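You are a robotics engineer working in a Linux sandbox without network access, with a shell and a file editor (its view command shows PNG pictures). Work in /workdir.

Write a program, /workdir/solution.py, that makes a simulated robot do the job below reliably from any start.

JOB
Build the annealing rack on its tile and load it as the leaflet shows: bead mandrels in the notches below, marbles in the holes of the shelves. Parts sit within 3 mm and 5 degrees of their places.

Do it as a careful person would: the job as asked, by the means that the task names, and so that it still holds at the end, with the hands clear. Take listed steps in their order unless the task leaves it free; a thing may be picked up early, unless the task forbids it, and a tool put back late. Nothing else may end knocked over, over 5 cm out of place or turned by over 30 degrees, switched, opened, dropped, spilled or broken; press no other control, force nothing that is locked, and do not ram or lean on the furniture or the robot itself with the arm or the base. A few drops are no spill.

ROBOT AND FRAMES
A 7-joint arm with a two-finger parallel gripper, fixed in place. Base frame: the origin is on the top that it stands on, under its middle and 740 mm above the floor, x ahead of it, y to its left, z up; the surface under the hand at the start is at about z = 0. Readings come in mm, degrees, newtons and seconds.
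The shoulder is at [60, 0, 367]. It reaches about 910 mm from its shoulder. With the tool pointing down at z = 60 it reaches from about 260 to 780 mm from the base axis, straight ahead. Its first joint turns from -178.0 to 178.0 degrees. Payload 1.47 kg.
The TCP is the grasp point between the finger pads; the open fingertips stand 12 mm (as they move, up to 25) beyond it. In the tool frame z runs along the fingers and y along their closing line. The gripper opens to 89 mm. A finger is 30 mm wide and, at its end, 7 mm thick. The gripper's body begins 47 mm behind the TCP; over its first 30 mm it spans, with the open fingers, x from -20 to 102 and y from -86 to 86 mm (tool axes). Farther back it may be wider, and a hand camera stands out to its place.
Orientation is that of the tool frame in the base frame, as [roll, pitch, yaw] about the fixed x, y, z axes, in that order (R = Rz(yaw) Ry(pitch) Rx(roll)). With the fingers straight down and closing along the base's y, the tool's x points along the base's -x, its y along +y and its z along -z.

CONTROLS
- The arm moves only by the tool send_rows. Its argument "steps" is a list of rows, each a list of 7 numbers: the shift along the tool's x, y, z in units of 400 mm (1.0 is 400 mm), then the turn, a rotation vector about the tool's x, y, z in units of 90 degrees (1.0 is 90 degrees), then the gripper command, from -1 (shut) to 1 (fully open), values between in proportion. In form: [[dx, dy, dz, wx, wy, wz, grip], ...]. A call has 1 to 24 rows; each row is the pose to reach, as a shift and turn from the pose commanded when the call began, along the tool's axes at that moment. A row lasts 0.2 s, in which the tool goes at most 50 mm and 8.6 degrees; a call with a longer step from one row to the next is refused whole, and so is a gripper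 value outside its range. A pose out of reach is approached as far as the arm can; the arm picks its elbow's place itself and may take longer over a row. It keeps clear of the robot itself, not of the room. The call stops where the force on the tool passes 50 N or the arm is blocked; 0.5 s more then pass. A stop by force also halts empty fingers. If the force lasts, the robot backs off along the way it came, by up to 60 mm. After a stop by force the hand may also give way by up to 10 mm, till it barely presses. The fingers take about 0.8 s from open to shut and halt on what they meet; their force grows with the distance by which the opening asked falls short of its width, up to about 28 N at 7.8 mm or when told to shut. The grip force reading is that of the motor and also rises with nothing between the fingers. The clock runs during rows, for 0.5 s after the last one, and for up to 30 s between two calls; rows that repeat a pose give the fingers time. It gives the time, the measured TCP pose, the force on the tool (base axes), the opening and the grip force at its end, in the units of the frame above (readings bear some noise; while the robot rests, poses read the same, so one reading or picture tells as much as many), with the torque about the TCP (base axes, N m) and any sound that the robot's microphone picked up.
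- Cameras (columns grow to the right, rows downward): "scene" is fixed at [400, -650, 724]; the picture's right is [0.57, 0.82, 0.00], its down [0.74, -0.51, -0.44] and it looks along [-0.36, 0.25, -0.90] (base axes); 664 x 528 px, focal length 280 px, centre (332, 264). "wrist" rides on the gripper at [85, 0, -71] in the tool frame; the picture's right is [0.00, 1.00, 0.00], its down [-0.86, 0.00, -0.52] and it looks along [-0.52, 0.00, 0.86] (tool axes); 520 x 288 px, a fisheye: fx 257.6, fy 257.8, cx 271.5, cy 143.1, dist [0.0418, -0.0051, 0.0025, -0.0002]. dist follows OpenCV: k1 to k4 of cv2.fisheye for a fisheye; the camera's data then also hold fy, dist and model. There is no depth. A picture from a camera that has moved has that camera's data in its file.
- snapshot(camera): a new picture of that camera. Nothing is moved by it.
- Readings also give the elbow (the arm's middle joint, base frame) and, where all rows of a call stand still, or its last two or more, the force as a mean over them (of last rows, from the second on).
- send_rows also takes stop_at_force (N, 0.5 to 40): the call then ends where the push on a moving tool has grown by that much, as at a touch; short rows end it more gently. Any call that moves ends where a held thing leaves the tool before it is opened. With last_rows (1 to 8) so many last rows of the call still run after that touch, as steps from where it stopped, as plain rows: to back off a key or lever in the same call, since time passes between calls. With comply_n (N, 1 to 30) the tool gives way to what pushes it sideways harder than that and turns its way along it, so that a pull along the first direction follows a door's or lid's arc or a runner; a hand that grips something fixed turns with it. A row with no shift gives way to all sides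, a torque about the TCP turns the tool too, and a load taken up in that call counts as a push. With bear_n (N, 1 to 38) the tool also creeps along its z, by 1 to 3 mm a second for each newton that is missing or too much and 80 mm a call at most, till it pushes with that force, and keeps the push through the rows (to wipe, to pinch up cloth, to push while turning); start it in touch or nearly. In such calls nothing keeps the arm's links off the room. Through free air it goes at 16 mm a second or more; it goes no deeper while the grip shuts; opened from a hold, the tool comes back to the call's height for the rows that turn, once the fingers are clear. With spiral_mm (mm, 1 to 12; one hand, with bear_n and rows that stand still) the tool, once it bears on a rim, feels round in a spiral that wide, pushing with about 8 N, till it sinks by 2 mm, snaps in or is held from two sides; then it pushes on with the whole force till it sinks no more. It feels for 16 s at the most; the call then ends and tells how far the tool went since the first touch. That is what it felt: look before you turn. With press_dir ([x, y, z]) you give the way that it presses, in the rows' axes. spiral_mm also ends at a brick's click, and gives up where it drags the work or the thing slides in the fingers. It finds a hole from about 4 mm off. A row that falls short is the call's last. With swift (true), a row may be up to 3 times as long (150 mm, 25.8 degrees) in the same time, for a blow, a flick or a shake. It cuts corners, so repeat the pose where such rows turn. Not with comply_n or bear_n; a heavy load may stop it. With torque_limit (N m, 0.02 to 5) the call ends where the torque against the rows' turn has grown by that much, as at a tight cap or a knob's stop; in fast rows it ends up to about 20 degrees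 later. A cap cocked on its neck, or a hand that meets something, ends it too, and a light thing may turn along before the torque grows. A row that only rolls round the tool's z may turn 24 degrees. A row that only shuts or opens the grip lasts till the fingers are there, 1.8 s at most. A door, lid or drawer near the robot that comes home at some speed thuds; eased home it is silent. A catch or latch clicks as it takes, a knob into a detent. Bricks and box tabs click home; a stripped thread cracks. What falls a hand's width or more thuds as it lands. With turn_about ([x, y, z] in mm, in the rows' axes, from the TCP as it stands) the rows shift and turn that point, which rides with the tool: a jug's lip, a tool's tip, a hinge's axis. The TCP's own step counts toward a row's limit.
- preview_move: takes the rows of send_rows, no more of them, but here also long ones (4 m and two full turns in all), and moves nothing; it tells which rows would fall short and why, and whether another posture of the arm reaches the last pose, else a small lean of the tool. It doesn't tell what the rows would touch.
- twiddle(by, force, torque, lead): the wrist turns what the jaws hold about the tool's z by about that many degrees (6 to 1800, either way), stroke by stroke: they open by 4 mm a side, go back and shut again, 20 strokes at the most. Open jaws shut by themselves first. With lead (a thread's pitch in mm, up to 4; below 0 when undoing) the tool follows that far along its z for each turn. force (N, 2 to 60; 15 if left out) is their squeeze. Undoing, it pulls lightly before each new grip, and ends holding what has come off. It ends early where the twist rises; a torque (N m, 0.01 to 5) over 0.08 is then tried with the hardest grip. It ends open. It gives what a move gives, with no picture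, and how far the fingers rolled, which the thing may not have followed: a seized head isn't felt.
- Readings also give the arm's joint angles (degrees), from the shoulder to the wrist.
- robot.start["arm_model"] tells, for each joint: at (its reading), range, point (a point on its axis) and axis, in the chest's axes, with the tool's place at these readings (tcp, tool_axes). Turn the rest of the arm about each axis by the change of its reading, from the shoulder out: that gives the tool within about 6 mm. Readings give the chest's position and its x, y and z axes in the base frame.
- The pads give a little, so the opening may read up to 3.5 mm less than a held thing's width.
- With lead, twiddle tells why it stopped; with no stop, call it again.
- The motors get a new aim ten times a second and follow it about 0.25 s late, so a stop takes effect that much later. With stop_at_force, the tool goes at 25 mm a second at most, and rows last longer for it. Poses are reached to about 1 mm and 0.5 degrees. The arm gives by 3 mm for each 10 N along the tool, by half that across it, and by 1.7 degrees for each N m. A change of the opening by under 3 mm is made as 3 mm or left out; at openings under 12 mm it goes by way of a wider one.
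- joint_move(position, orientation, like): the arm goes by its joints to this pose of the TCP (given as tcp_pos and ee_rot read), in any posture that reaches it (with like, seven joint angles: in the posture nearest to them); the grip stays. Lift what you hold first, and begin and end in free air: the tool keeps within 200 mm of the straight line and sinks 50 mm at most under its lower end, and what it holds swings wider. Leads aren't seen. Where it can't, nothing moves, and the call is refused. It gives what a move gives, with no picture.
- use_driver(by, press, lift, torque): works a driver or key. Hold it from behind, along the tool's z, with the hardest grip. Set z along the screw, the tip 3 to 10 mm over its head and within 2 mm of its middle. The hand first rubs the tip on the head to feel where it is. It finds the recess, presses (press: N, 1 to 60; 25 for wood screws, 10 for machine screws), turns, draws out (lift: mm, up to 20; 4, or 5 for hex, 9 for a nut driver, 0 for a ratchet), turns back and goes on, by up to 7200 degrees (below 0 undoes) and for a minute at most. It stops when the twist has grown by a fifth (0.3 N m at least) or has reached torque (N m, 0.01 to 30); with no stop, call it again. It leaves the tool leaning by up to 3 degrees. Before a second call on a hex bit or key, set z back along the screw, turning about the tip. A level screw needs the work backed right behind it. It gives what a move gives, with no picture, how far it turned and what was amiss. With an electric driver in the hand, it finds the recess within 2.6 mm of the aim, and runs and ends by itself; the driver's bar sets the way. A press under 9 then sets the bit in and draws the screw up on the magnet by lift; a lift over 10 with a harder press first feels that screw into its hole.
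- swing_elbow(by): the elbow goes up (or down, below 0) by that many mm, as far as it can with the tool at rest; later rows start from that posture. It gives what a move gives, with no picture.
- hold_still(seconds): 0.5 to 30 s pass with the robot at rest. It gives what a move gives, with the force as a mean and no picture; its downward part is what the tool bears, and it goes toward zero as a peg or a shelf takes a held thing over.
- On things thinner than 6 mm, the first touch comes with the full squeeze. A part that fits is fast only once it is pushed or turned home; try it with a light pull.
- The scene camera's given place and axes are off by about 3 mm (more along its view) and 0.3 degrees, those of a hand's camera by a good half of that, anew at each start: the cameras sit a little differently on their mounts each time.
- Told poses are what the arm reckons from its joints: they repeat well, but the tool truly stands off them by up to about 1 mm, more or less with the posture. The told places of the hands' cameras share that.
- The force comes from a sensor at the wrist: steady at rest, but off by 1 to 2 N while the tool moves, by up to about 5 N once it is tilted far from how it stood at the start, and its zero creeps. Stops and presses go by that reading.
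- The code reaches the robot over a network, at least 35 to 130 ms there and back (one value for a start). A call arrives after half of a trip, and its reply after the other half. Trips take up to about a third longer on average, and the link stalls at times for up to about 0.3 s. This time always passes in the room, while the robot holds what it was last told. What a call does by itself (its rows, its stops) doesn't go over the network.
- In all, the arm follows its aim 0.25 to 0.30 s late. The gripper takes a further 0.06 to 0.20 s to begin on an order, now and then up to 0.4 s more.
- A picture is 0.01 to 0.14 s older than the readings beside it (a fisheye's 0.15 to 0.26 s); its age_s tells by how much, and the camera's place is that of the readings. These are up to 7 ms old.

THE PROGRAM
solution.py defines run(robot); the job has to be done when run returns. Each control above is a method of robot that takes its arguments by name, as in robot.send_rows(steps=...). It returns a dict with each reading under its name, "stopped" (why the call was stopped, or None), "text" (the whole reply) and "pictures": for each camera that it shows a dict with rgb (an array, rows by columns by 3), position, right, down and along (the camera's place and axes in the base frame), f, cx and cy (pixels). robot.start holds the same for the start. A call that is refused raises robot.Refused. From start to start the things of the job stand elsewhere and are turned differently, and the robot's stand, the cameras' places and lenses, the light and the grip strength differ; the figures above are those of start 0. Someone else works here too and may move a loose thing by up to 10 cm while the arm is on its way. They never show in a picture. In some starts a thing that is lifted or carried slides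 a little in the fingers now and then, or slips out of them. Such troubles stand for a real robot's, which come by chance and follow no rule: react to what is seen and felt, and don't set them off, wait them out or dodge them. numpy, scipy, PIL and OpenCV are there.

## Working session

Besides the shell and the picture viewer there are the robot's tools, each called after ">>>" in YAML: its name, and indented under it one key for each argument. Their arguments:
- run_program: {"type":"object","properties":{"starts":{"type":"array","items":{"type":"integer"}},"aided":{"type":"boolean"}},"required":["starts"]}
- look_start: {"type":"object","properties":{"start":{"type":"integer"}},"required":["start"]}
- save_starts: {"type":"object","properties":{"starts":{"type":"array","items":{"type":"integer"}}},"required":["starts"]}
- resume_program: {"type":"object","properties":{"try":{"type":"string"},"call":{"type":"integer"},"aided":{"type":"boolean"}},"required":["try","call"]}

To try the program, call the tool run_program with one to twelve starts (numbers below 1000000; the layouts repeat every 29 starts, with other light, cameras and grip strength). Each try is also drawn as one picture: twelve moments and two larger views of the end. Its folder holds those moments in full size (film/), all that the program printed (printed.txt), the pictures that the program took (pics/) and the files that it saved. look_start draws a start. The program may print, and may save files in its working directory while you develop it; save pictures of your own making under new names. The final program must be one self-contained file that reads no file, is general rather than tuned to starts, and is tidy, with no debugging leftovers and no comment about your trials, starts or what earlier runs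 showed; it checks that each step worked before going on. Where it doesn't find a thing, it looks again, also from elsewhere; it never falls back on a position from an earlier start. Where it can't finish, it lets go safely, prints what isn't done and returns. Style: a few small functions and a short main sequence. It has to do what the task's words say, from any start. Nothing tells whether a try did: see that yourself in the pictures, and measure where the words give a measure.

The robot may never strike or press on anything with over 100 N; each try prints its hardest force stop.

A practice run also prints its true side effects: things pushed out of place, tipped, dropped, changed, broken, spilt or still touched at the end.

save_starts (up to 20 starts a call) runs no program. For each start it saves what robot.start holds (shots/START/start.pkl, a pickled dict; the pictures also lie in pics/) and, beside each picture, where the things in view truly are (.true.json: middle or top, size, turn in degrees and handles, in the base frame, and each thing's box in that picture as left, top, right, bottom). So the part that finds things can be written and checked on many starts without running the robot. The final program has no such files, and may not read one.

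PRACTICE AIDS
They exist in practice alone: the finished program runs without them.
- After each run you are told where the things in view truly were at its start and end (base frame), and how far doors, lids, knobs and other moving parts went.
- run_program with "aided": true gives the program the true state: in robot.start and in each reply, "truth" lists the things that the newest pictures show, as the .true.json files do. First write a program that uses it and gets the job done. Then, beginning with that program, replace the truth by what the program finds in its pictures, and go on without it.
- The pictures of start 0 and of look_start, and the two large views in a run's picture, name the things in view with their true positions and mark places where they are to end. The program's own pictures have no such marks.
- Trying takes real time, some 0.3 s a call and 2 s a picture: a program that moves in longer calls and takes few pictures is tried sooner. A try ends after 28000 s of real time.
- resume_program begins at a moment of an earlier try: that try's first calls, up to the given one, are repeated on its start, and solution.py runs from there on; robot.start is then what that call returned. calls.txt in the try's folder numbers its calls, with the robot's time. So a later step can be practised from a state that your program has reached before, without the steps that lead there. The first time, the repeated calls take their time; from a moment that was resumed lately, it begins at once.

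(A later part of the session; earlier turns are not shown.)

```bash
cd /workdir && cat mk.sh lg.sh ck.py t_plan.py t1.py t2.py t_why.py ed.py tab.py; ls runs | tail -8
```

```text
#!/bin/bash
# mk.sh [final | exp_file]
cd /workdir; cat src/[a-g]_*.py > solution.py
[ "$1" = final ] || cat src/z_dev.py $1 >> solution.py; python -m py_compile solution.py; wc -l solution.py
#!/bin/bash
# lg.sh run : short log
grep -E "^(MOVE|STOCK|END|  !!|    (locate|lowered))" /workdir/runs/*$1*/log.txt | cut -c1-${2:-200}
src=open('t_why.py').read(); exec(src[:src.index("if __name__=='__main__':\n  for s in map")])
import glob
def from_ck(run,n=None):
    d=glob.glob(f'runs/*{run}*')[-1]
    if n is None: n=max(int(f.split('_')[-1][:-4]) for f in glob.glob(d+'/ck_*.pkl'))
    state=pickle.load(open(f'{d}/ck_{n}.pkl','rb')); r=R()
    arm=Arm.__new__(Arm); vars(arm).update(state['arm']); arm.robot,arm.reading=r,state['reading']
    arm.kinematics=Kinematics.__new__(Kinematics); vars(arm.kinematics).update(state['kin'])
    r.k=Kinematics.__new__(Kinematics); vars(r.k).update(state['kin']); r.k.low=r.k.low-7; r.k.high=r.k.high+7
    r.g=89; r.n=0; r.out(arm.aim,np.array(arm.reading['joint angles']))
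    b=Bench(arm); vars(b).update(state['bench']); b.walls=Body(state['walls'])
    for p,q in zip(b.parts,state['parts']): vars(p).update(q)
    return b
exec(open('ds.py').read())
for f in ('e_bench','f_plan','g_job'): exec(open(f'src/{f}.py').read())
def _f(v, n=0): return "(" + ",".join(f"{x:.{n}f}" for x in v) + ")"
def _h(T): return "hd%.0f ln%.0f ro%.0f" % (np.degrees(np.arctan2(T[1, 0], T[0, 0])), np.degrees(np.arcsin(T[2, 0])), np.degrees(np.arcsin(T[2, 1])))
import os
class R:
    """kinematic stand-in for the robot"""
    class Refused(Exception): pass
    def out(self,T,q): 
        self.T,self.q=T,q; return {'tcp_pos':T[:3,3],'ee_rot':Rotation.from_matrix(T[:3,:3]).as_euler('xyz',degrees=True),'joint angles':q,'finger_gap':self.g,'stopped':None,'text':''}
    def joint_move(self,position,orientation,like): self.n+=1; return self.out(reading_pose({'tcp_pos':position,'ee_rot':orientation}),np.array(like))
    def send_rows(self,steps,**k):
        q=self.q; self.g=(steps[-1][6]+1)*44.5
        for s in steps:
            T=self.T@pose(np.array(s[:3])*400,np.array(s[3:6])*90); q2=self.k.solve(T,q)
            if q2 is None: print('      row out of reach',_f(q))
            else: q=q2
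        return self.out(T,q)
def bench_of(s):
    r=R(); r.start=pickle.load(open(f'shots/{s}/start.pkl','rb')); arm=Arm(r); b=Bench(arm); r.k=Kinematics(r.start); r.k.low=r.k.low-7; r.k.high=r.k.high+7; r.g=89; r.n=0; r.out(arm.aim,np.array(r.start['joint angles']))
    arm.kit,b.walls,ps=pickle.load(open(f'v/b{s}.pkl','rb'))
    for p,q in zip(b.parts,ps): p.pose=tidied(p.kind,q)
    arm.move(raised(arm.hand, max(0, 400 - arm.hand[2, 3])))
    return b
def act(b,m):
    arm=b.arm; o=b.world(m.part); h=m.source@m.grip.hand; held=inv(m.grip.hand); t=m.target@m.grip.hand
    arm.travel(backed(h,HOVER),b.world(),onward=[h]); arm.jaws(m.grip.width); arm.move(h,10); m.q=arm.reading['joint angles']; arm.move(raised(h,25),10)
    arm.travel(raised(t,m.part.kind.sink+18),o,m.part.kind.body.at(held),[t]); arm.move(t,10); m.part.pose=tidied(m.part.kind,m.target); arm.move(backed(t,HOVER),10); arm.jaws(89)
for s in [int(a) for a in sys.argv[1:] if __name__=='__main__']:
    b=bench_of(s); print('S',s)
    for i in range(40):
        if not open_goals(b): break
        t=time.time()
        try: m=next_move(b,*open_goals(b)[0])
        except Trouble as e: print('  !!',e); break
        t=time.time()-t; n=b.arm.robot.n; note=''
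        try: act(b,m)
        except Trouble as e: note='!! '+str(e); b.failed+=[f@m.grip.hand for f in (m.source,m.target)]
        if b.arm.robot.n>n+2: note+=' legs%d'%(b.arm.robot.n-n)
        if m.cost>8 or note or not m.part.placed or t>3: print('  ',m.part.kind.name,_f(m.source[:3,3]),_f(m.target[:3,3]),m.grip.width,'c%.1f'%m.cost,_h(m.source@m.grip.hand),'|',_h(m.target@m.grip.hand),'%.0fs'%t,_f(m.q) if hasattr(m,'q') and abs(m.q[4])>90 else '',note)
exec(open('ck.py').read())
b=from_ck('016_start16'); arm=b.arm
p=[p for p in b.parts if p.kind is POST and not p.placed][0]; o=b.world(p)
def worst(h,gap,k):
    pts=hand_skin(gap)[k]
    P=spread(np.array([backed(h,d) for d in (0,12,30)]),pts); D=o.distance(P,30); i=np.unravel_index(D.argmin(),D.shape); return '%.1f at %s tool %s'%(D[i],_f(P[i]),_f(pts[i[1]]))
for way in np.array(spins(Z,30))[6:8,:3,0]:
    target=pose(way*STROKE)@p.pose
    for g in pushers(p,way):
        h,e=p.pose@g.hand,target@g.hand
        if h[0,2]>.3 and h[1,3]<150: print('    ',_f(h[:3,3]),_h(h),worst(h,6,0),worst(h,6,1),worst(e,6,1),[None if (q:=arm.posture([backed(x,d) for d in (0,60,130)],o)) is None else _f(q) for x in (h,e)])
for d in ((-22,0,0),(-19,-11,0),(-11,-19,0)):
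    print(d); why(b,p,pose(d)@p.pose@POST.symmetries,7,lambda g:g.width<50)
exec(open('ck.py').read()); src=open('sv.py').read(); exec(src[src.index('import glob'):src.index('if __name__')])
def stock_scores(run,ck,idx):
    b=from_ck(run,ck); S=shots_of(run); V=b.views([S[i]['shot'] for i in idx])
    for h in SHELF.homes:
        o=b.world(*[p for p in b.parts if p.kind is SHELF])
        f,sh=fit(SHELF.outline,SHELF.body,h,V,o,(4,4,4,8,8,8),pose(h[:3,3]))
        print(run,_f(f[:3,3],1),'edge %.2f'%sh,'colour %.2f %d'%colour_seen(SHELF,f,V,o))
        c=apply(f,SHELF.core)
        for i,v in zip(idx,V):
            s=v.sees(c,Body(),o)
            if s.any(): print('    ',i,s.sum(),_f(100*np.median(v.tones[v.index(v.project(c))][s],0)))
    return b,V
if __name__=='__main__':
    stock_scores('016_start6',None,range(2,8))
    stock_scores('016_start0',226,range(2,8))
    stock_scores('016_start0',226,range(27,35))
src=open('t_plan.py').read(); exec(src[:src.index('for s in [int')])
def why(b,p,frames,n=12,sel=lambda g:True):
    o=b.world(p); out=[]
    for g in p.kind.grips:
        if not sel(g): continue
        H=np.array(frames)@g.hand; c=awkwardness(b.arm,H)
        for h,ci in zip(H,c):
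            if ci<99: out.append((ci+g.cost,g,h))
    k=0; seen=set()
    for c,g,h in sorted(out,key=lambda r:r[0]):
        key=_f(h[:3,3])+_h(h)
        if key in seen: continue
        seen.add(key)
        cl=clearances(h,min(g.width+6,89),o)
        if min(cl)<-4: continue
        q=next(b.arm.kinematics.postures(b.arm.kit@h),None)
        print('   c%.1f w%d'%(c,g.width),_f(h[:3,3]),_h(h),_f(cl,1),None if q is None else _f(q),b.arm.posture([h],o) is not None,b.arm.posture([backed(h,d) for d in (0,60,130)],o) is not None)
        k+=1
        if k>=n: break
def stuck(s):
    b=bench_of(s)
    for i in range(30):
        if not open_goals(b): return b,None
        try: m=next_move(b,*open_goals(b)[0])
        except Trouble as e: return b,open_goals(b)[0]
        m.part.pose=tidied(m.part.kind,m.target)
if __name__=='__main__':
  for s in map(int,sys.argv[2:]):
    b,g=stuck(s)
    if g is None: print('S',s,'ok'); continue
    print('S',s,'base',_f(inv(b.arm.kit)[:3,3]),g[0].name, 'leaflet',_f(b.walls.solids[0][0]@np.r_[0,-145,75,1]),_f(turn_of(b.walls.solids[0][0])))
    for p in b.parts:
        if p.kind is g[0] and not p.placed:
            print('  ',_f(p.pose[:3,3]),_f(p.pose[:3,2],2),'wall %.1f'%b.walls.distance(apply(p.pose,p.kind.body.skin(4))).min(), 'covered',in_the_way(p.kind,p.pose,union(o.body for o in b.parts if o is not p)))
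            why(b,p,p.pose@np.array(p.kind.symmetries),int(sys.argv[1]))
def sub(p,*pairs):
    s=open(p).read()
    for a,b in pairs:
        assert s.count(a)==1,(p,a,s.count(a))
        s=s.replace(a,b)
    open(p,'w').write(s)
def between(p,a,b,new):
    s=open(p).read(); i=s.index(a); j=s.index(b,i) if b else len(s)
    open(p,'w').write(s[:i]+new+s[j:])
import json,numpy as np,pickle,sys
def things(s):
    T=[]
    for c in('scene','wrist'):
        for t in json.load(open(f'shots/{s}/pics/000_{c}.true.json'))['things']:
            if not any(u['name']==t['name'] and u['centre']==t['centre'] for u in T): T.append(t)
    return T
def frame(T):
    m=np.array([t['centre'][:2] for t in T if 'marble' in t['name']])
    sh=np.array([t['centre'][:2] for t in T if 'shelf' in t['name']])
    c=sh.mean(0); y=c-m.mean(0); 
    x=sh[1]-sh[0]; x/=np.linalg.norm(x)
    if x[0]*y[1]-x[1]*y[0]<0: x=-x
    y=np.array([-x[1],x[0]])
    return c+y*40,x,y
if __name__=='__main__':
  for s in range(35):
    T=things(s); o,x,y=frame(T); a=np.degrees(np.arctan2(x[1],x[0]))
    d=pickle.load(open(f'shots/{s}/start.pkl','rb'))
    L=lambda p:(round(float((np.array(p[:2])-o)@x)),round(float((np.array(p[:2])-o)@y)),round(float(p[2])))
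    print(f"S{s} o={o.round()} a={a:.1f} base={L([0,0,0])[:2]} tcp={L(d['tcp_pos'])} yaw={(d['ee_rot'][2]-a+180)%360-180:.0f} cam={L(d['pictures']['scene']['position'])} n={len(T)}")
    if s<29:
      print('    ',' '.join(f"{t['name'].split()[-1][0].upper()}{L(t['centre'])}y{(t['yaw']-a+180)%360-180:.0f}t{t['tilt']}" for t in T if 'post' in t['name'] or 'rest' in t['name']))
    if s in(0,1,5): print('    ',[(t['name'].split()[-1],L(t['centre'])) for t in T if not('post' in t['name'] or 'rest' in t['name'])])
012_start23
013_start23
014_start18
015_start18
016_start0
016_start16
016_start25
016_start6
```

```bash
cd /workdir && export OMP_NUM_THREADS=1 OPENBLAS_NUM_THREADS=1 && ./mk.sh && (nohup python t_plan.py $(seq 0 28) > a.txt 2>&1 &) ; sleep 1; echo ok
```

```text
1553 solution.py
ok
```

>>> run_program:
  starts: [3,5,6,11,13,12]

```text
start 3: the program ran to its end; ended at 1370 s after 704 calls; force stops 0; side effects: none; picture: runs/017_start3/film.png
truly, at the start (base frame, mm): notched mandrel rest middle [610.0, -176.0, 35.0], turned -135.0 degrees; narrow kiln shelf middle [668.0, -206.0, 32.0], turned -135.0 degrees; notched mandrel rest middle [350.0, 38.0, 29.0], turned 44.0 degrees; narrow kiln shelf middle [275.0, 187.0, 32.0], turned -135.0 degrees; kiln post middle [339.0, -67.0, 50.0], turned 115.0 degrees; sea swirl marble middle [677.0, -38.0, 37.0], turned 135.0 degrees; bead mandrel middle [620.0, 41.0, 33.0], turned 135.0 degrees; kiln post middle [235.0, 52.0, 50.0], turned 147.0 degrees; sea swirl marble middle [443.0, 197.0, 37.0], turned 135.0 degrees; bead mandrel middle [521.0, 140.0, 33.0], turned 135.0 degrees; kiln post middle [531.0, -238.0, 50.0], turned -66.0 degrees; sea swirl marble middle [635.0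, -80.0, 37.0], turned 135.0 degrees; bead mandrel middle [585.0, 5.0, 33.0], turned 135.0 degrees; kiln post middle [341.0, 97.0, 28.0], turned 40.0 degrees; sea swirl marble middle [400.0, 154.0, 37.0], turned 135.0 degrees; bead mandrel middle [486.0, 104.0, 33.0], turned 135.0 degrees
truly, at the end (base frame, mm): narrow kiln shelf middle [473.0, -9.0, 88.0], turned 135.0 degrees; notched mandrel rest middle [473.0, -10.0, 37.0], turned -45.0 degrees; narrow kiln shelf middle [416.0, -66.0, 88.0], turned 135.0 degrees; kiln post middle [537.0, -74.0, 56.0], turned 120.0 degrees; sea swirl marble middle [498.0, -35.0, 105.0], turned 89.0 degrees; bead mandrel middle [458.0, -51.0, 46.0], turned -135.0 degrees; kiln post middle [407.0, 55.0, 56.0], turned 102.0 degrees; sea swirl marble middle [441.0, -92.0, 105.0], turned 74.0 degrees; bead mandrel middle [406.0, 1.0, 46.0], turned -135.0 degrees; kiln post middle [351.0, -2.0, 56.0], turned -80.0 degrees; sea swirl marble middle [447.0, 16.0, 105.0], turned 90.0 degrees; bead mandrel middle [483.0, -76.0, 46.0], turned -135.0 degrees; kiln post middle [480.0, -130.0, 56.0], turned 11.0 degrees; sea swirl marble middle [390.0, -41.0, 105.0], turned 96.0 degrees; bead mandrel middle [431.0, -26.0, 46.0], turned -135.0 degrees; rack tile middle [444.0, -38.0, 22.0], turned 135.0 degrees
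Setback: the rest is not well in the fingers
Setback: there is no clear way
Setback: there is no clear way
Setback: the post is not where it was
Setback: the post is not where it was
The rack is built and loaded.

start 5: the program ran to its end; ended at 938 s after 571 calls; force stops 0; side effects: none; picture: runs/017_start5/film.png
truly, at the start (base frame, mm): notched mandrel rest middle [646.0, -282.0, 35.0], turned -135.0 degrees; narrow kiln shelf middle [704.0, -312.0, 32.0], turned -135.0 degrees; notched mandrel rest middle [563.0, 122.0, 6.0], turned -41.0 degrees; narrow kiln shelf middle [310.0, 81.0, 32.0], turned -135.0 degrees; kiln post middle [346.0, -221.0, 11.0], turned 131.0 degrees; sea swirl marble middle [713.0, -144.0, 37.0], turned 135.0 degrees; bead mandrel middle [656.0, -65.0, 33.0], turned 135.0 degrees; kiln post middle [422.0, -292.0, 11.0], turned -46.0 degrees; sea swirl marble middle [478.0, 91.0, 37.0], turned 135.0 degrees; bead mandrel middle [556.0, 33.0, 33.0], turned 135.0 degrees; kiln post middle [350.0, -81.0, 50.0], turned -79.0 degrees; sea swirl marble middle [670.0, -186.0, 37.0], turned 135.0 degrees; bead mandrel middle [620.0, -101.0, 33.0], turned 135.0 degrees; kiln post middle [467.0, 164.0, 50.0], turned -138.0 degrees; sea swirl marble middle [436.0, 48.0, 37.0], turned 135.0 degrees; bead mandrel middle [521.0, -2.0, 33.0], turned 135.0 degrees
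truly, at the end (base frame, mm): narrow kiln shelf middle [509.0, -116.0, 88.0], turned 135.0 degrees; notched mandrel rest middle [508.0, -116.0, 37.0], turned 135.0 degrees; narrow kiln shelf middle [451.0, -172.0, 88.0], turned 135.0 degrees; kiln post middle [572.0, -179.0, 56.0], turned -51.0 degrees; sea swirl marble middle [534.0, -141.0, 105.0], turned 75.0 degrees; bead mandrel middle [493.0, -157.0, 46.0], turned -135.0 degrees; kiln post middle [443.0, -51.0, 56.0], turned 123.0 degrees; sea swirl marble middle [425.0, -147.0, 105.0], turned 75.0 degrees; bead mandrel middle [441.0, -105.0, 46.0], turned -135.0 degrees; kiln post middle [515.0, -236.0, 56.0], turned -109.0 degrees; sea swirl marble middle [483.0, -90.0, 105.0], turned 79.0 degrees; bead mandrel middle [519.0, -182.0, 46.0], turned -135.0 degrees; kiln post middle [386.0, -108.0, 56.0], turned 165.0 degrees; sea swirl marble middle [477.0, -197.0, 105.0], turned 61.0 degrees; bead mandrel middle [467.0, -131.0, 46.0], turned -135.0 degrees; rack tile middle [479.0, -144.0, 22.0], turned 135.0 degrees
The rack is built and loaded.

start 6: the program ran to its end; ended at 766 s after 482 calls; force stops 0; side effects: none; picture: runs/017_start6/film.png
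truly, at the start (base frame, mm): notched mandrel rest middle [257.0, -706.0, 35.0], turned 180.0 degrees; narrow kiln shelf middle [277.0, -768.0, 32.0], turned 180.0 degrees; notched mandrel rest middle [257.0, -274.0, 35.0], turned 180.0 degrees; narrow kiln shelf middle [277.0, -212.0, 32.0], turned 180.0 degrees; kiln post middle [278.0, -652.0, 50.0], turned 118.0 degrees; sea swirl marble middle [402.0, -656.0, 37.0], turned 90.0 degrees; bead mandrel middle [417.0, -560.0, 33.0], turned 90.0 degrees; kiln post middle [276.0, -344.0, 50.0], turned -98.0 degrees; sea swirl marble middle [402.0, -324.0, 37.0], turned 90.0 degrees; bead mandrel middle [417.0, -420.0, 33.0], turned 90.0 degrees; kiln post middle [100.0, -586.0, 11.0], turned -105.0 degrees; sea swirl marble middle [342.0, -656.0, 37.0], turned 90.0 degrees; bead mandrel middle [367.0, -560.0, 33.0], turned 90.0 degrees; kiln post middle [90.0, -236.0, 11.0], turned 90.0 degrees; sea swirl marble middle [342.0, -324.0, 37.0], turned 90.0 degrees; bead mandrel middle [367.0, -420.0, 33.0], turned 90.0 degrees
truly, at the end (base frame, mm): notched mandrel rest middle [277.0, -490.0, 37.0], turned 90.0 degrees; narrow kiln shelf middle [278.0, -490.0, 88.0], turned 90.0 degrees; narrow kiln shelf middle [197.0, -489.0, 88.0], turned 90.0 degrees; kiln post middle [197.0, -398.0, 56.0], turned 88.0 degrees; sea swirl marble middle [278.0, -454.0, 105.0], turned 30.0 degrees; bead mandrel middle [237.0, -508.0, 46.0], turned 180.0 degrees; kiln post middle [198.0, -581.0, 56.0], turned -142.0 degrees; sea swirl marble middle [198.0, -525.0, 105.0], turned 15.0 degrees; bead mandrel middle [238.0, -436.0, 46.0], turned 180.0 degrees; kiln post middle [277.0, -398.0, 56.0], turned 49.0 degrees; sea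 swirl marble middle [278.0, -526.0, 105.0], turned 31.0 degrees; bead mandrel middle [238.0, -544.0, 46.0], turned 180.0 degrees; kiln post middle [277.0, -580.0, 56.0], turned 148.0 degrees; sea swirl marble middle [197.0, -453.0, 105.0], turned 30.0 degrees; bead mandrel middle [238.0, -472.0, 46.0], turned 180.0 degrees; rack tile middle [237.0, -490.0, 22.0], turned 90.0 degrees
The rack is built and loaded.

start 11: the program ran to its end; ended at 1227 s after 694 calls; force stops 0; side effects: pressed on wally- with the arm or base; picture: runs/017_start11/film.png
truly, at the start (base frame, mm): notched mandrel rest middle [755.0, -41.0, 32.0], turned 140.0 degrees; narrow kiln shelf middle [774.0, -312.0, 32.0], turned -135.0 degrees; notched mandrel rest middle [411.0, 23.0, 35.0], turned -135.0 degrees; narrow kiln shelf middle [381.0, 81.0, 32.0], turned -135.0 degrees; kiln post middle [684.0, -249.0, 50.0], turned 14.0 degrees; sea swirl marble middle [784.0, -144.0, 37.0], turned 135.0 degrees; bead mandrel middle [726.0, -65.0, 33.0], turned 135.0 degrees; kiln post middle [456.0, -42.0, 50.0], turned 78.0 degrees; sea swirl marble middle [549.0, 91.0, 37.0], turned 135.0 degrees; bead mandrel middle [627.0, 33.0, 33.0], turned 135.0 degrees; kiln post middle [735.0, -263.0, 53.0], turned 83.0 degrees; sea swirl marble middle [741.0, -186.0, 37.0], turned 135.0 degrees; bead mandrel middle [691.0, -101.0, 33.0], turned 135.0 degrees; kiln post middle [383.0, -169.0, 11.0], turned -43.0 degrees; sea swirl marble middle [506.0, 48.0, 37.0], turned 135.0 degrees; bead mandrel middle [592.0, -2.0, 33.0], turned 135.0 degrees
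truly, at the end (base frame, mm): notched mandrel rest middle [522.0, -172.0, 37.0], turned 135.0 degrees; narrow kiln shelf middle [579.0, -116.0, 88.0], turned 135.0 degrees; notched mandrel rest middle [579.0, -116.0, 37.0], turned 135.0 degrees; narrow kiln shelf middle [522.0, -172.0, 88.0], turned 135.0 degrees; kiln post middle [586.0, -236.0, 56.0], turned -15.0 degrees; sea swirl marble middle [553.0, -90.0, 105.0], turned 75.0 degrees; bead mandrel middle [562.0, -157.0, 46.0], turned -135.0 degrees; kiln post middle [457.0, -107.0, 56.0], turned 33.0 degrees; sea swirl marble middle [497.0, -147.0, 105.0], turned 76.0 degrees; bead mandrel middle [512.0, -106.0, 46.0], turned -135.0 degrees; kiln post middle [643.0, -180.0, 56.0], turned 39.0 degrees; sea swirl marble middle [604.0, -141.0, 105.0], turned 78.0 degrees; bead mandrel middle [589.0, -182.0, 46.0], turned -135.0 degrees; kiln post middle [514.0, -51.0, 56.0], turned -124.0 degrees; sea swirl marble middle [548.0, -197.0, 105.0], turned 77.0 degrees; bead mandrel middle [538.0, -131.0, 46.0], turned -135.0 degrees
Setback: it found no way there; nothing moved
Setback: stopped on the way up
Setback: it found no way there; nothing moved
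Setback: it found no way there; nothing moved
Setback: it found no way there; nothing moved
Setback: stopped on the way up
The rack is built and loaded.

start 13: the program ran to its end; ended at 794 s after 501 calls; force stops 0; side effects: none; picture: runs/017_start13/film.png
truly, at the start (base frame, mm): notched mandrel rest middle [798.0, -188.0, 32.0], turned 108.0 degrees; narrow kiln shelf middle [704.0, -312.0, 32.0], turned -135.0 degrees; notched mandrel rest middle [340.0, 23.0, 35.0], turned -135.0 degrees; narrow kiln shelf middle [310.0, 81.0, 32.0], turned -135.0 degrees; kiln post middle [314.0, -184.0, 11.0], turned 139.0 degrees; sea swirl marble middle [713.0, -144.0, 37.0], turned 135.0 degrees; bead mandrel middle [656.0, -65.0, 33.0], turned 135.0 degrees; kiln post middle [294.0, -117.0, 36.0], turned -43.0 degrees; sea swirl marble middle [478.0, 91.0, 37.0], turned 135.0 degrees; bead mandrel middle [556.0, 33.0, 33.0], turned 135.0 degrees; kiln post middle [600.0, -134.0, 50.0], turned -129.0 degrees; sea swirl marble middle [670.0, -186.0, 37.0], turned 135.0 degrees; bead mandrel middle [620.0, -101.0, 33.0], turned 135.0 degrees; kiln post middle [197.0, -69.0, 11.0], turned -47.0 degrees; sea swirl marble middle [436.0, 48.0, 37.0], turned 135.0 degrees; bead mandrel middle [521.0, -2.0, 33.0], turned 135.0 degrees
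truly, at the end (base frame, mm): notched mandrel rest middle [508.0, -115.0, 37.0], turned 135.0 degrees; narrow kiln shelf middle [508.0, -115.0, 88.0], turned 135.0 degrees; notched mandrel rest middle [452.0, -172.0, 37.0], turned 135.0 degrees; narrow kiln shelf middle [452.0, -172.0, 88.0], turned 135.0 degrees; kiln post middle [444.0, -51.0, 56.0], turned -94.0 degrees; sea swirl marble middle [483.0, -90.0, 105.0], turned 73.0 degrees; bead mandrel middle [468.0, -131.0, 46.0], turned -135.0 degrees; kiln post middle [387.0, -108.0, 56.0], turned -72.0 degrees; sea swirl marble middle [477.0, -197.0, 105.0], turned 75.0 degrees; bead mandrel middle [492.0, -156.0, 46.0], turned -135.0 degrees; kiln post middle [516.0, -236.0, 56.0], turned -159.0 degrees; sea swirl marble middle [533.0, -141.0, 105.0], turned 74.0 degrees; bead mandrel middle [442.0, -106.0, 46.0], turned -135.0 degrees; kiln post middle [572.0, -180.0, 56.0], turned 13.0 degrees; sea swirl marble middle [426.0, -146.0, 105.0], turned 76.0 degrees; bead mandrel middle [518.0, -183.0, 46.0], turned -135.0 degrees
The rack is built and loaded.

start 12: the program ran to its end; ended at 904 s after 561 calls; force stops 0; side effects: none; picture: runs/017_start12/film.png
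truly, at the start (base frame, mm): notched mandrel rest middle [739.0, -2.0, 18.0], turned 135.0 degrees; narrow kiln shelf middle [739.0, -276.0, 32.0], turned -135.0 degrees; notched mandrel rest middle [375.0, 59.0, 35.0], turned -135.0 degrees; narrow kiln shelf middle [346.0, 117.0, 32.0], turned -135.0 degrees; kiln post middle [604.0, -215.0, 50.0], turned -114.0 degrees; sea swirl marble middle [748.0, -109.0, 37.0], turned 135.0 degrees; bead mandrel middle [691.0, -30.0, 33.0], turned 135.0 degrees; kiln post middle [238.0, -42.0, 11.0], turned 131.0 degrees; sea swirl marble middle [513.0, 126.0, 37.0], turned 135.0 degrees; bead mandrel middle [592.0, 69.0, 33.0], turned 135.0 degrees; kiln post middle [777.0, -164.0, 25.0], turned 136.0 degrees; sea swirl marble middle [706.0, -151.0, 37.0], turned 135.0 degrees; bead mandrel middle [656.0, -65.0, 33.0], turned 135.0 degrees; kiln post middle [482.0, 183.0, 50.0], turned -104.0 degrees; sea swirl marble middle [471.0, 84.0, 37.0], turned 135.0 degrees; bead mandrel middle [556.0, 33.0, 33.0], turned 135.0 degrees
truly, at the end (base frame, mm): notched mandrel rest middle [543.0, -80.0, 37.0], turned 135.0 degrees; narrow kiln shelf middle [544.0, -80.0, 88.0], turned 135.0 degrees; notched mandrel rest middle [486.0, -137.0, 37.0], turned 135.0 degrees; narrow kiln shelf middle [487.0, -136.0, 88.0], turned 135.0 degrees; kiln post middle [551.0, -201.0, 56.0], turned -143.0 degrees; sea swirl marble middle [518.0, -55.0, 105.0], turned 90.0 degrees; bead mandrel middle [528.0, -122.0, 46.0], turned -135.0 degrees; kiln post middle [608.0, -144.0, 56.0], turned 170.0 degrees; sea swirl marble middle [512.0, -162.0, 105.0], turned 73.0 degrees; bead mandrel middle [477.0, -70.0, 46.0], turned -135.0 degrees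; kiln post middle [479.0, -15.0, 56.0], turned -157.0 degrees; sea swirl marble middle [569.0, -106.0, 105.0], turned 75.0 degrees; bead mandrel middle [554.0, -147.0, 46.0], turned -135.0 degrees; kiln post middle [422.0, -72.0, 56.0], turned -164.0 degrees; sea swirl marble middle [461.0, -111.0, 105.0], turned 74.0 degrees; bead mandrel middle [503.0, -96.0, 46.0], turned -135.0 degrees
Setback: the rest is not well in the fingers
The rack is built and loaded.
```

```bash
cd /workdir; cat a.txt | cut -c1-170 | grep -E "^S|!!" | tr '\n' ' '; echo; grep -nE "^(MOVE|  !!)|travel" runs/017_start11/log.txt | cut -c1-190 | head -90
```

```text
S 0 S 1 S 2 S 3 S 4 S 5 S 6 S 7 S 8 S 9 S 10 S 11 S 12 S 13 S 14 S 15 S 16   !! no post can be taken S 17 S 18 S 19 S 20 S 21 S 22 S 23 S 24 S 25 S 26 S 27 S 28 
4:    t12 travel (190.0,-113.0,199.7)hd-90 ln25 via z200 [-12, 0, 20, 147, 50, 20, -82]
6:    t15 travel (-0.0,-113.0,199.7)hd-90 ln25 via z200 [-14, 22, 3, 115, 36, 35, -86]
8:    t18 travel (-190.0,-113.0,199.7)hd-90 ln25 via z200 [-23, 55, 3, 60, 25, 57, -80]
10:    t24 travel (-190.0,33.0,199.7)hd90 ln25 via z200 [-18, 65, -3, 39, -19, 88, 118]
12:    t28 travel (0.0,33.0,199.7)hd90 ln25 via z200 [-9, 24, -2, 107, -22, 65, 136]
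14:    t31 travel (190.0,33.0,199.7)hd90 ln25 via z200 [1, 1, 3, 138, -19, 62, 151]
19:MOVE rest (-73,-218,32) -> (0,40,37) w 12 cost 0.6 (-73.2,-217.8,56.3)hd-175 ln0 (-0.0,40.0,61.3)hd180 ln-0 cpu 44
20:    t66 travel (-73.2,-217.8,111.3)hd-175 ln0 via z111 [-4, 62, 0, 57, 0, 61, 37]
30:    t84 travel (-0.0,40.0,90.3)hd180 ln-0 via z90 [-20, 28, 0, 123, 0, 29, 24]
45:MOVE rest (217,-20,35) -> (0,-40,37) w 12 cost 0.8 (216.7,-19.9,59.3)hd-90 ln0 (-0.0,-40.0,61.3)hd180 ln-0 cpu 44
48:    t103 travel (216.7,-19.9,114.3)hd-90 ln0 via z114 [0, 6, 4, 154, 0, 21, -41]
58:    t120 travel (-0.0,-40.0,90.2)hd180 ln-0 via z90 [-12, 33, -1, 114, 1, 32, 32]
80:MOVE mandrel (-70,-130,33) -> (-54,0,46) w 20 cost 0.4 (-70.2,-130.0,49.8)hd180 ln0 (-54.0,-0.0,62.8)hd-90 ln-0 cpu 45
83:    t145 travel (-70.2,-130.0,104.8)hd180 ln0 via z105 [-8, 49, -1, 83, 1, 48, 36]
93:    t162 travel (-54.0,-0.6,92.5)hd-90 ln-0 via z93 [-20, 37, 1, 107, -1, 36, -63]
108:MOVE mandrel (-70,-180,33) -> (-18,0,46) w 20 cost 1.6 (-70.4,-179.9,49.8)hd-180 ln0 (-18.0,-0.0,62.8)hd-90 ln-0 cpu 46
111:    t183 travel (-70.4,-179.9,104.8)hd-180 ln0 via z105 [-5, 55, -1, 71, 1, 54, 38]
121:    t201 travel (-18.0,-0.4,92.4)hd-90 ln-0 via z92 [-18, 32, 1, 115, -1, 33, -62]
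137:MOVE mandrel (70,-130,33) -> (18,0,46) w 20 cost 1.5 (70.0,-130.1,49.8)hd-180 ln-0 (18.0,-0.0,62.8)hd-90 ln-0 cpu 47
140:    t222 travel (70.0,-130.1,104.8)hd-180 ln-0 via z105 [0, 32, 0, 114, 1, 35, 44]
150:    t239 travel (18.0,0.0,92.3)hd-90 ln-0 via z92 [-16, 28, 0, 123, 0, 29, -60]
165:MOVE mandrel (70,-180,33) -> (54,0,46) w 20 cost 1.4 (69.8,-180.0,49.8)hd180 ln-0 (54.0,-0.0,62.8)hd-90 ln-0 cpu 48
168:    t260 travel (69.8,-180.0,104.8)hd180 ln-0 via z105 [5, 37, -1, 104, 1, 39, 48]
178:    t278 travel (54.0,-0.2,93.1)hd-90 ln-0 via z93 [-14, 24, 1, 130, -2, 26, -57]
193:MOVE post (-170,-20,50) -> (-91,40,56) w 22 cost 0.1 (-169.6,-19.7,76.3)hd-150 ln0 (-91.0,40.0,82.3)hd180 ln0 cpu 50
194:    t297 travel (-169.6,-19.7,131.3)hd-150 ln0 via z131 [-22, 53, 0, 70, 0, 57, -7]
204:    t314 travel (-90.9,40.0,110.2)hd180 ln0 via z110 [-23, 37, -1, 102, 1, 40, 20]
219:MOVE post (138,-6,50) -> (91,40,56) w 22 cost 0.1 (137.8,-6.0,76.3)hd-135 ln0 (91.0,40.0,82.3)hd180 ln0 cpu 53
220:    t332 travel (137.8,-6.0,131.3)hd-135 ln0 via z131 [-7, 9, 1, 144, 0, 27, -6]
230:    t348 travel (91.6,40.0,110.2)hd180 ln0 via z110 [-14, 14, 0, 141, 0, 24, 30]
245:MOVE post (-215,-47,53) -> (-91,-40,56) w 22 cost 1.6 (-212.7,-44.2,78.3)hd-135 ln15 (-87.3,-40.0,81.8)hd180 ln15 cpu 55
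246:    t368 travel (-212.5,-44.4,133.3)hd-135 ln15 via z133 [-24, 54, 2, 74, 7, 39, -28]
256:    t385 travel (-86.9,-40.0,109.9)hd180 ln15 via z110 [-12, 37, -4, 108, -13, 22, 41]
271:MOVE post (100,136,11) -> (440,-90,36) w 22 cost 24.2 (100.4,121.1,31.3)hd-88 ln-25 (459.6,-95.2,51.5)hd165 ln65 cpu 59
274:    t410 travel (100.4,121.1,86.3)hd-88 ln-25 via z86 [-11, 20, -5, 139, -34, 39, -33]
283:  !! travel it found no way there; nothing moved
284:  !! travel it found no way there; nothing moved
285:  !! put it found no way there; nothing moved
288:    t433 travel (100.2,119.4,66.2)hd-88 ln-25 via z66 [-10, 24, -6, 138, -35, 36, -32]
299:    t453 travel (140.4,158.5,149.7)hd-150 ln25 via z150 [-32, -4, -21, 172, -58, -16, 21]
302:  !! travel stopped on the way up
303:    t461 travel (190.0,-113.0,199.7)hd-90 ln25 via z200 [8, -1, 0, 147, 49, 19, -82]
305:    t464 travel (-0.0,-113.0,199.7)hd-90 ln25 via z200 [-14, 22, 3, 116, 37, 34, -86]
307:    t468 travel (-190.0,-113.0,199.7)hd-90 ln25 via z200 [-23, 54, 3, 61, 25, 57, -79]
309:    t474 travel (-190.0,33.0,199.7)hd90 ln25 via z200 [-17, 64, -4, 41, -19, 87, 118]
311:    t478 travel (0.0,33.0,199.7)hd90 ln25 via z200 [-8, 24, -4, 108, -21, 64, 136]
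313:    t481 travel (190.0,33.0,199.7)hd90 ln25 via z200 [2, 0, 2, 139, -18, 62, 150]
317:MOVE post (99,136,11) -> (380,-90,36) w 22 cost 28.4 (99.6,121.0,31.3)hd-88 ln-25 (397.6,-100.1,51.5)hd150 ln65 cpu 66
319:    t495 travel (99.6,121.0,86.3)hd-88 ln-25 via z86 [-12, 20, -4, 138, -34, 39, -32]
328:  !! travel it found no way there; nothing moved
329:  !! travel it found no way there; nothing moved
330:  !! put it found no way there; nothing moved
333:    t518 travel (99.2,119.2,66.4)hd-89 ln-25 via z66 [-12, 24, -4, 137, -35, 37, -31]
350:    t543 travel (139.8,158.2,149.7)hd-150 ln25 via z150 [-31, -5, -21, 173, -57, -16, 21]
354:    t559 travel (58.3,158.2,149.7)hd-30 ln25 via z150 [-40, 18, 1, 124, 16, 59, -156]
356:    t567 travel (99.1,87.7,149.7)hd90 ln25 via z150 [-7, 12, -4, 135, -26, 51, 144]
358:    t574 travel (190.0,-113.0,199.7)hd-90 ln25 via z200 [-4, -1, 12, 147, 49, 20, -82]
360:    t576 travel (-0.0,-113.0,199.7)hd-90 ln25 via z200 [-14, 22, 3, 116, 37, 34, -86]
362:    t580 travel (-190.0,-113.0,199.7)hd-90 ln25 via z200 [-23, 55, 2, 61, 26, 57, -80]
364:    t586 travel (-190.0,33.0,199.7)hd90 ln25 via z200 [-17, 64, -5, 41, -18, 87, 118]
366:    t589 travel (0.0,33.0,199.7)hd90 ln25 via z200 [-10, 24, -1, 108, -22, 65, 136]
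368:    t593 travel (190.0,33.0,199.7)hd90 ln25 via z200 [-1, 0, 5, 138, -18, 62, 151]
372:MOVE post (99,137,11) -> (440,-90,36) w 22 cost 32.4 (99.4,121.2,31.3)hd-89 ln-25 (457.6,-100.1,51.5)hd150 ln65 cpu 104
374:    t632 travel (99.4,121.2,86.3)hd-89 ln-25 via z86 [-13, 20, -3, 138, -34, 40, -32]
383:  !! travel it found no way there; nothing moved
384:  !! travel it found no way there; nothing moved
385:  !! put it found no way there; nothing moved
388:    t655 travel (98.9,119.5,65.9)hd-90 ln-25 via z66 [-11, 24, -6, 137, -34, 37, -31]
399:    t674 travel (139.6,158.8,149.7)hd-150 ln25 via z150 [-31, -4, -22, 172, -61, -16, 24]
403:    t690 travel (58.1,158.8,149.7)hd-30 ln25 via z150 [-39, 18, -1, 124, 17, 59, -156]
405:    t698 travel (98.9,88.2,149.7)hd90 ln25 via z150 [-5, 12, -6, 135, -25, 51, 143]
407:    t705 travel (190.0,-113.0,199.7)hd-90 ln25 via z200 [-6, -1, 15, 147, 49, 20, -82]
409:    t709 travel (-0.0,-113.0,199.7)hd-90 ln25 via z200 [-16, 22, 5, 115, 36, 34, -85]
411:    t712 travel (-190.0,-113.0,199.7)hd-90 ln25 via z200 [-22, 55, 1, 61, 27, 58, -80]
413:    t719 travel (-190.0,33.0,199.7)hd90 ln25 via z200 [-18, 64, -2, 41, -21, 87, 119]
415:    t722 travel (0.0,33.0,199.7)hd90 ln25 via z200 [-8, 24, -3, 107, -21, 65, 136]
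417:    t726 travel (190.0,33.0,199.7)hd90 ln25 via z200 [1, 0, 3, 138, -18, 62, 151]
421:MOVE post (99,137,11) -> (440,-150,36) w 22 cost 36.4 (98.5,121.3,31.3)hd-90 ln-25 (459.6,-155.2,51.5)hd165 ln65 cpu 143
423:    t764 travel (98.5,121.3,86.3)hd-90 ln-25 via z86 [-13, 20, -3, 137, -33, 40, -32]
432:  !! travel it found no way there; nothing moved
433:  !! travel it found no way there; nothing moved
434:  !! put it found no way there; nothing moved
437:    t788 travel (97.9,120.1,66.3)hd-91 ln-25 via z66 [-10, 24, -6, 137, -33, 37, -31]
449:    t808 travel (138.9,158.7,149.7)hd-150 ln25 via z150 [-26, -4, -28, 172, -61, -16, 23]
452:  !! travel stopped on the way up
453:    t816 travel (190.0,-113.0,199.7)hd-90 ln25 via z200 [10, -1, -2, 147, 48, 20, -81]
455:    t819 travel (-0.0,-113.0,199.7)hd-90 ln25 via z200 [-15, 22, 5, 116, 36, 34, -86]
457:    t822 travel (-190.0,-113.0,199.7)hd-90 ln25 via z200 [-22, 54, 1, 61, 27, 57, -80]
459:    t829 travel (-190.0,33.0,199.7)hd90 ln25 via z200 [-18, 64, -2, 41, -20, 87, 119]
461:    t833 travel (0.0,33.0,199.7)hd90 ln25 via z200 [-10, 24, -2, 107, -22, 65, 136]
```

View /workdir/runs/017_start11/film.png

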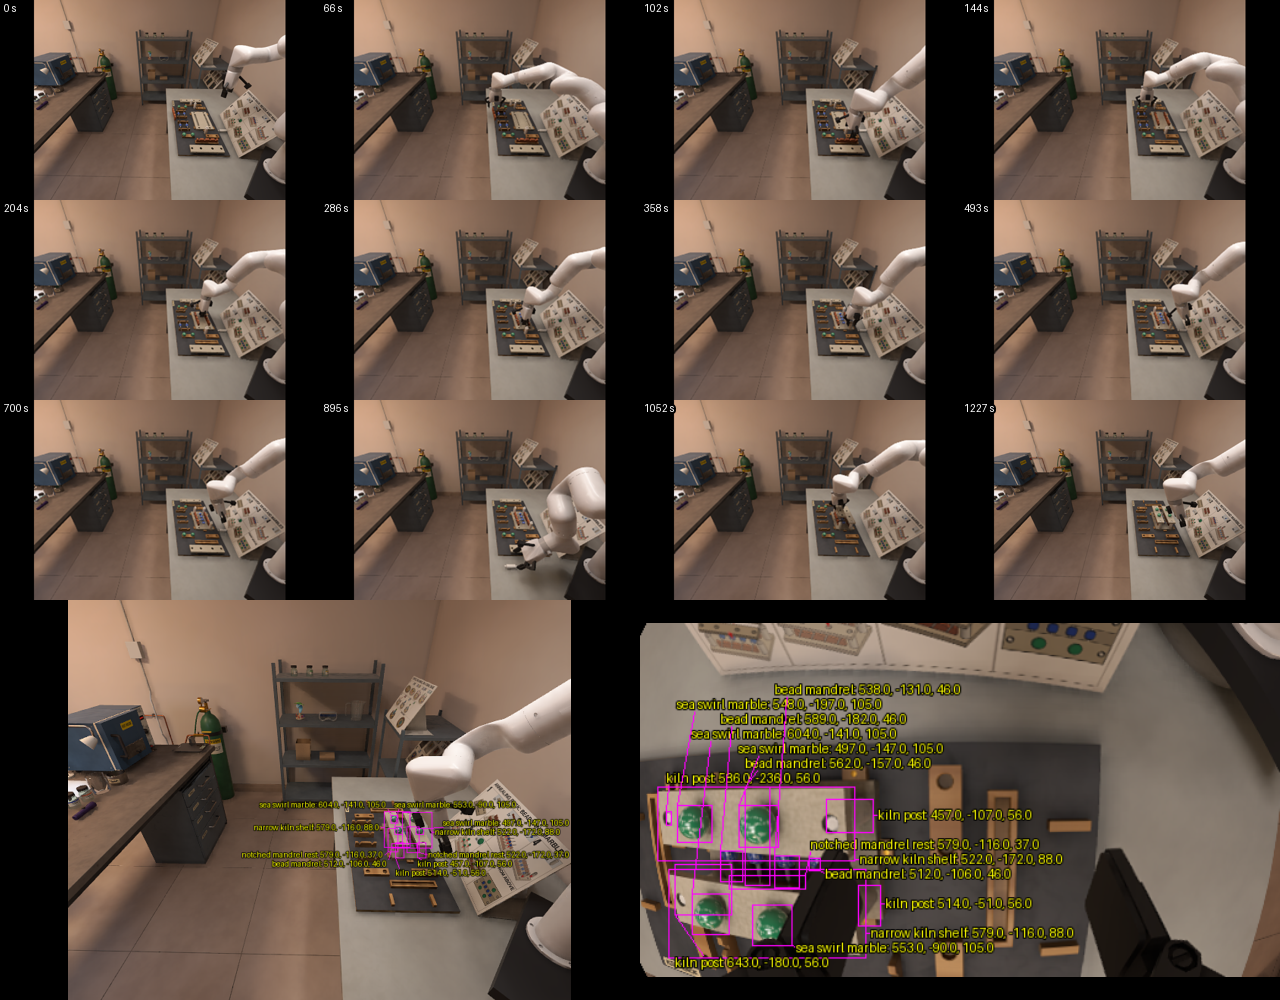

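```bash
cd /workdir && sed -n '296,304p;449,454p' runs/017_start11/log.txt | cut -c1-330; sed -n '461,520p' runs/017_start11/log.txt | grep -E "MOVE|travel|!!" | cut -c1-200; ls runs/017_start11; grep -n -iE "joint_move" runs/017_start11/calls.txt | sed -n '28,50p' | cut -c1-330
```

```text
    jaws 89 88.4 0.2 F (-0.3,0.4,0.1)
    t448 move (100.3,120.1,173.3)hd-88 ln-25 err (0.1,-0.2,0.3) (-0.1,-0.0,0.1) F (-0.3,0.3,0.1) gap 88.4  
    t453 move (140.4,158.5,149.7)hd-150 ln25 err (-0.1,0.2,-0.7) (0.1,0.0,0.2) F (-0.5,0.4,0.6) gap 88.4  
    t453 travel (140.4,158.5,149.7)hd-150 ln25 via z150 [-32, -4, -21, 172, -58, -16, 21]
    shot 36
    t458 move (140.2,158.6,269.6)hd-150 ln25 err (1.0,3.1,-19.0) (0.7,-0.5,-0.3) F (-0.3,0.4,0.1) gap 88.4 STOP4: the arm was blocked (forearm on something outside); the commanded pose is now the measured one 
  !! travel stopped on the way up
    t461 travel (190.0,-113.0,199.7)hd-90 ln25 via z200 [8, -1, 0, 147, 49, 19, -82]
    shot 37
    t808 travel (138.9,158.7,149.7)hd-150 ln25 via z150 [-26, -4, -28, 172, -61, -16, 23]
    shot 64
    t813 move (138.6,158.7,269.7)hd-150 ln25 err (-0.6,1.4,-21.5) (0.4,0.2,-0.1) F (-0.3,0.0,0.3) gap 88.9 STOP4: the arm was blocked (forearm on something outside); the commanded pose is now the measured one 
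  !! travel stopped on the way up
    t816 travel (190.0,-113.0,199.7)hd-90 ln25 via z200 [10, -1, -2, 147, 48, 20, -81]
    shot 65
    t833 travel (0.0,33.0,199.7)hd90 ln25 via z200 [-10, 24, -2, 107, -22, 65, 136]
    t835 travel (190.0,33.0,199.7)hd90 ln25 via z200 [0, 0, 5, 139, -18, 61, 151]
MOVE post (98,137,11) -> (380,-150,10) w 22 cost 9.1 (97.8,119.2,32.8)hd-91 ln0 (380.0,-168.0,32.2)hd-90 ln-0 cpu 151
    t851 travel (97.8,119.2,87.8)hd-91 ln0 via z88 [-25, 14, 0, 149, 0, 17, -69]
    t870 travel (380.0,-168.0,60.4)hd-90 ln-0 via z60 [34, 24, 1, 139, -2, 17, -8]
MOVE post (379,-153,11) -> (160,-50,50) w 22 cost 16.0 (379.5,-127.3,30.5)hd-90 ln45 (146.2,-63.8,75.5)hd-135 ln-45 cpu 152
    t895 travel (379.5,-127.3,85.5)hd-90 ln45 via z85 [55, 49, -28, 162, -22, -76, 14]
    t919 travel (146.2,-63.8,103.3)hd-135 ln-45 via z103 [1, 49, 0, 86, 0, 90, 0]
calls.txt
ck_100.pkl
ck_125.pkl
ck_149.pkl
ck_173.pkl
ck_195.pkl
ck_217.pkl
ck_23.pkl
ck_239.pkl
ck_287.pkl
ck_348.pkl
ck_403.pkl
ck_45.pkl
ck_451.pkl
ck_474.pkl
ck_500.pkl
ck_540.pkl
ck_562.pkl
ck_585.pkl
ck_608.pkl
ck_630.pkl
ck_653.pkl
ck_76.pkl
film
film.png
log.txt
pics
printed.txt
shots.pkl
solution.py
263:263 451.2 s joint_move
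268:268 461.0 s joint_move
271:271 464.5 s joint_move
274:274 468.5 s joint_move
277:277 474.5 s joint_move
280:280 477.9 s joint_move
283:283 480.8 s joint_move
286:286 492.7 s joint_move
296:296 510.0 s joint_move
298:298 514.7 s joint_move
314:314 541.2 s joint_move
319:319 549.8 s joint_move
320:320 553.6 s joint_move
324:324 567.0 s joint_move
327:327 573.6 s joint_move
330:330 576.5 s joint_move
333:333 579.7 s joint_move
336:336 585.7 s joint_move
339:339 589.1 s joint_move
342:342 592.6 s joint_move
345:345 629.3 s joint_move
355:355 646.9 s joint_move
357:357 651.7 s joint_move
```

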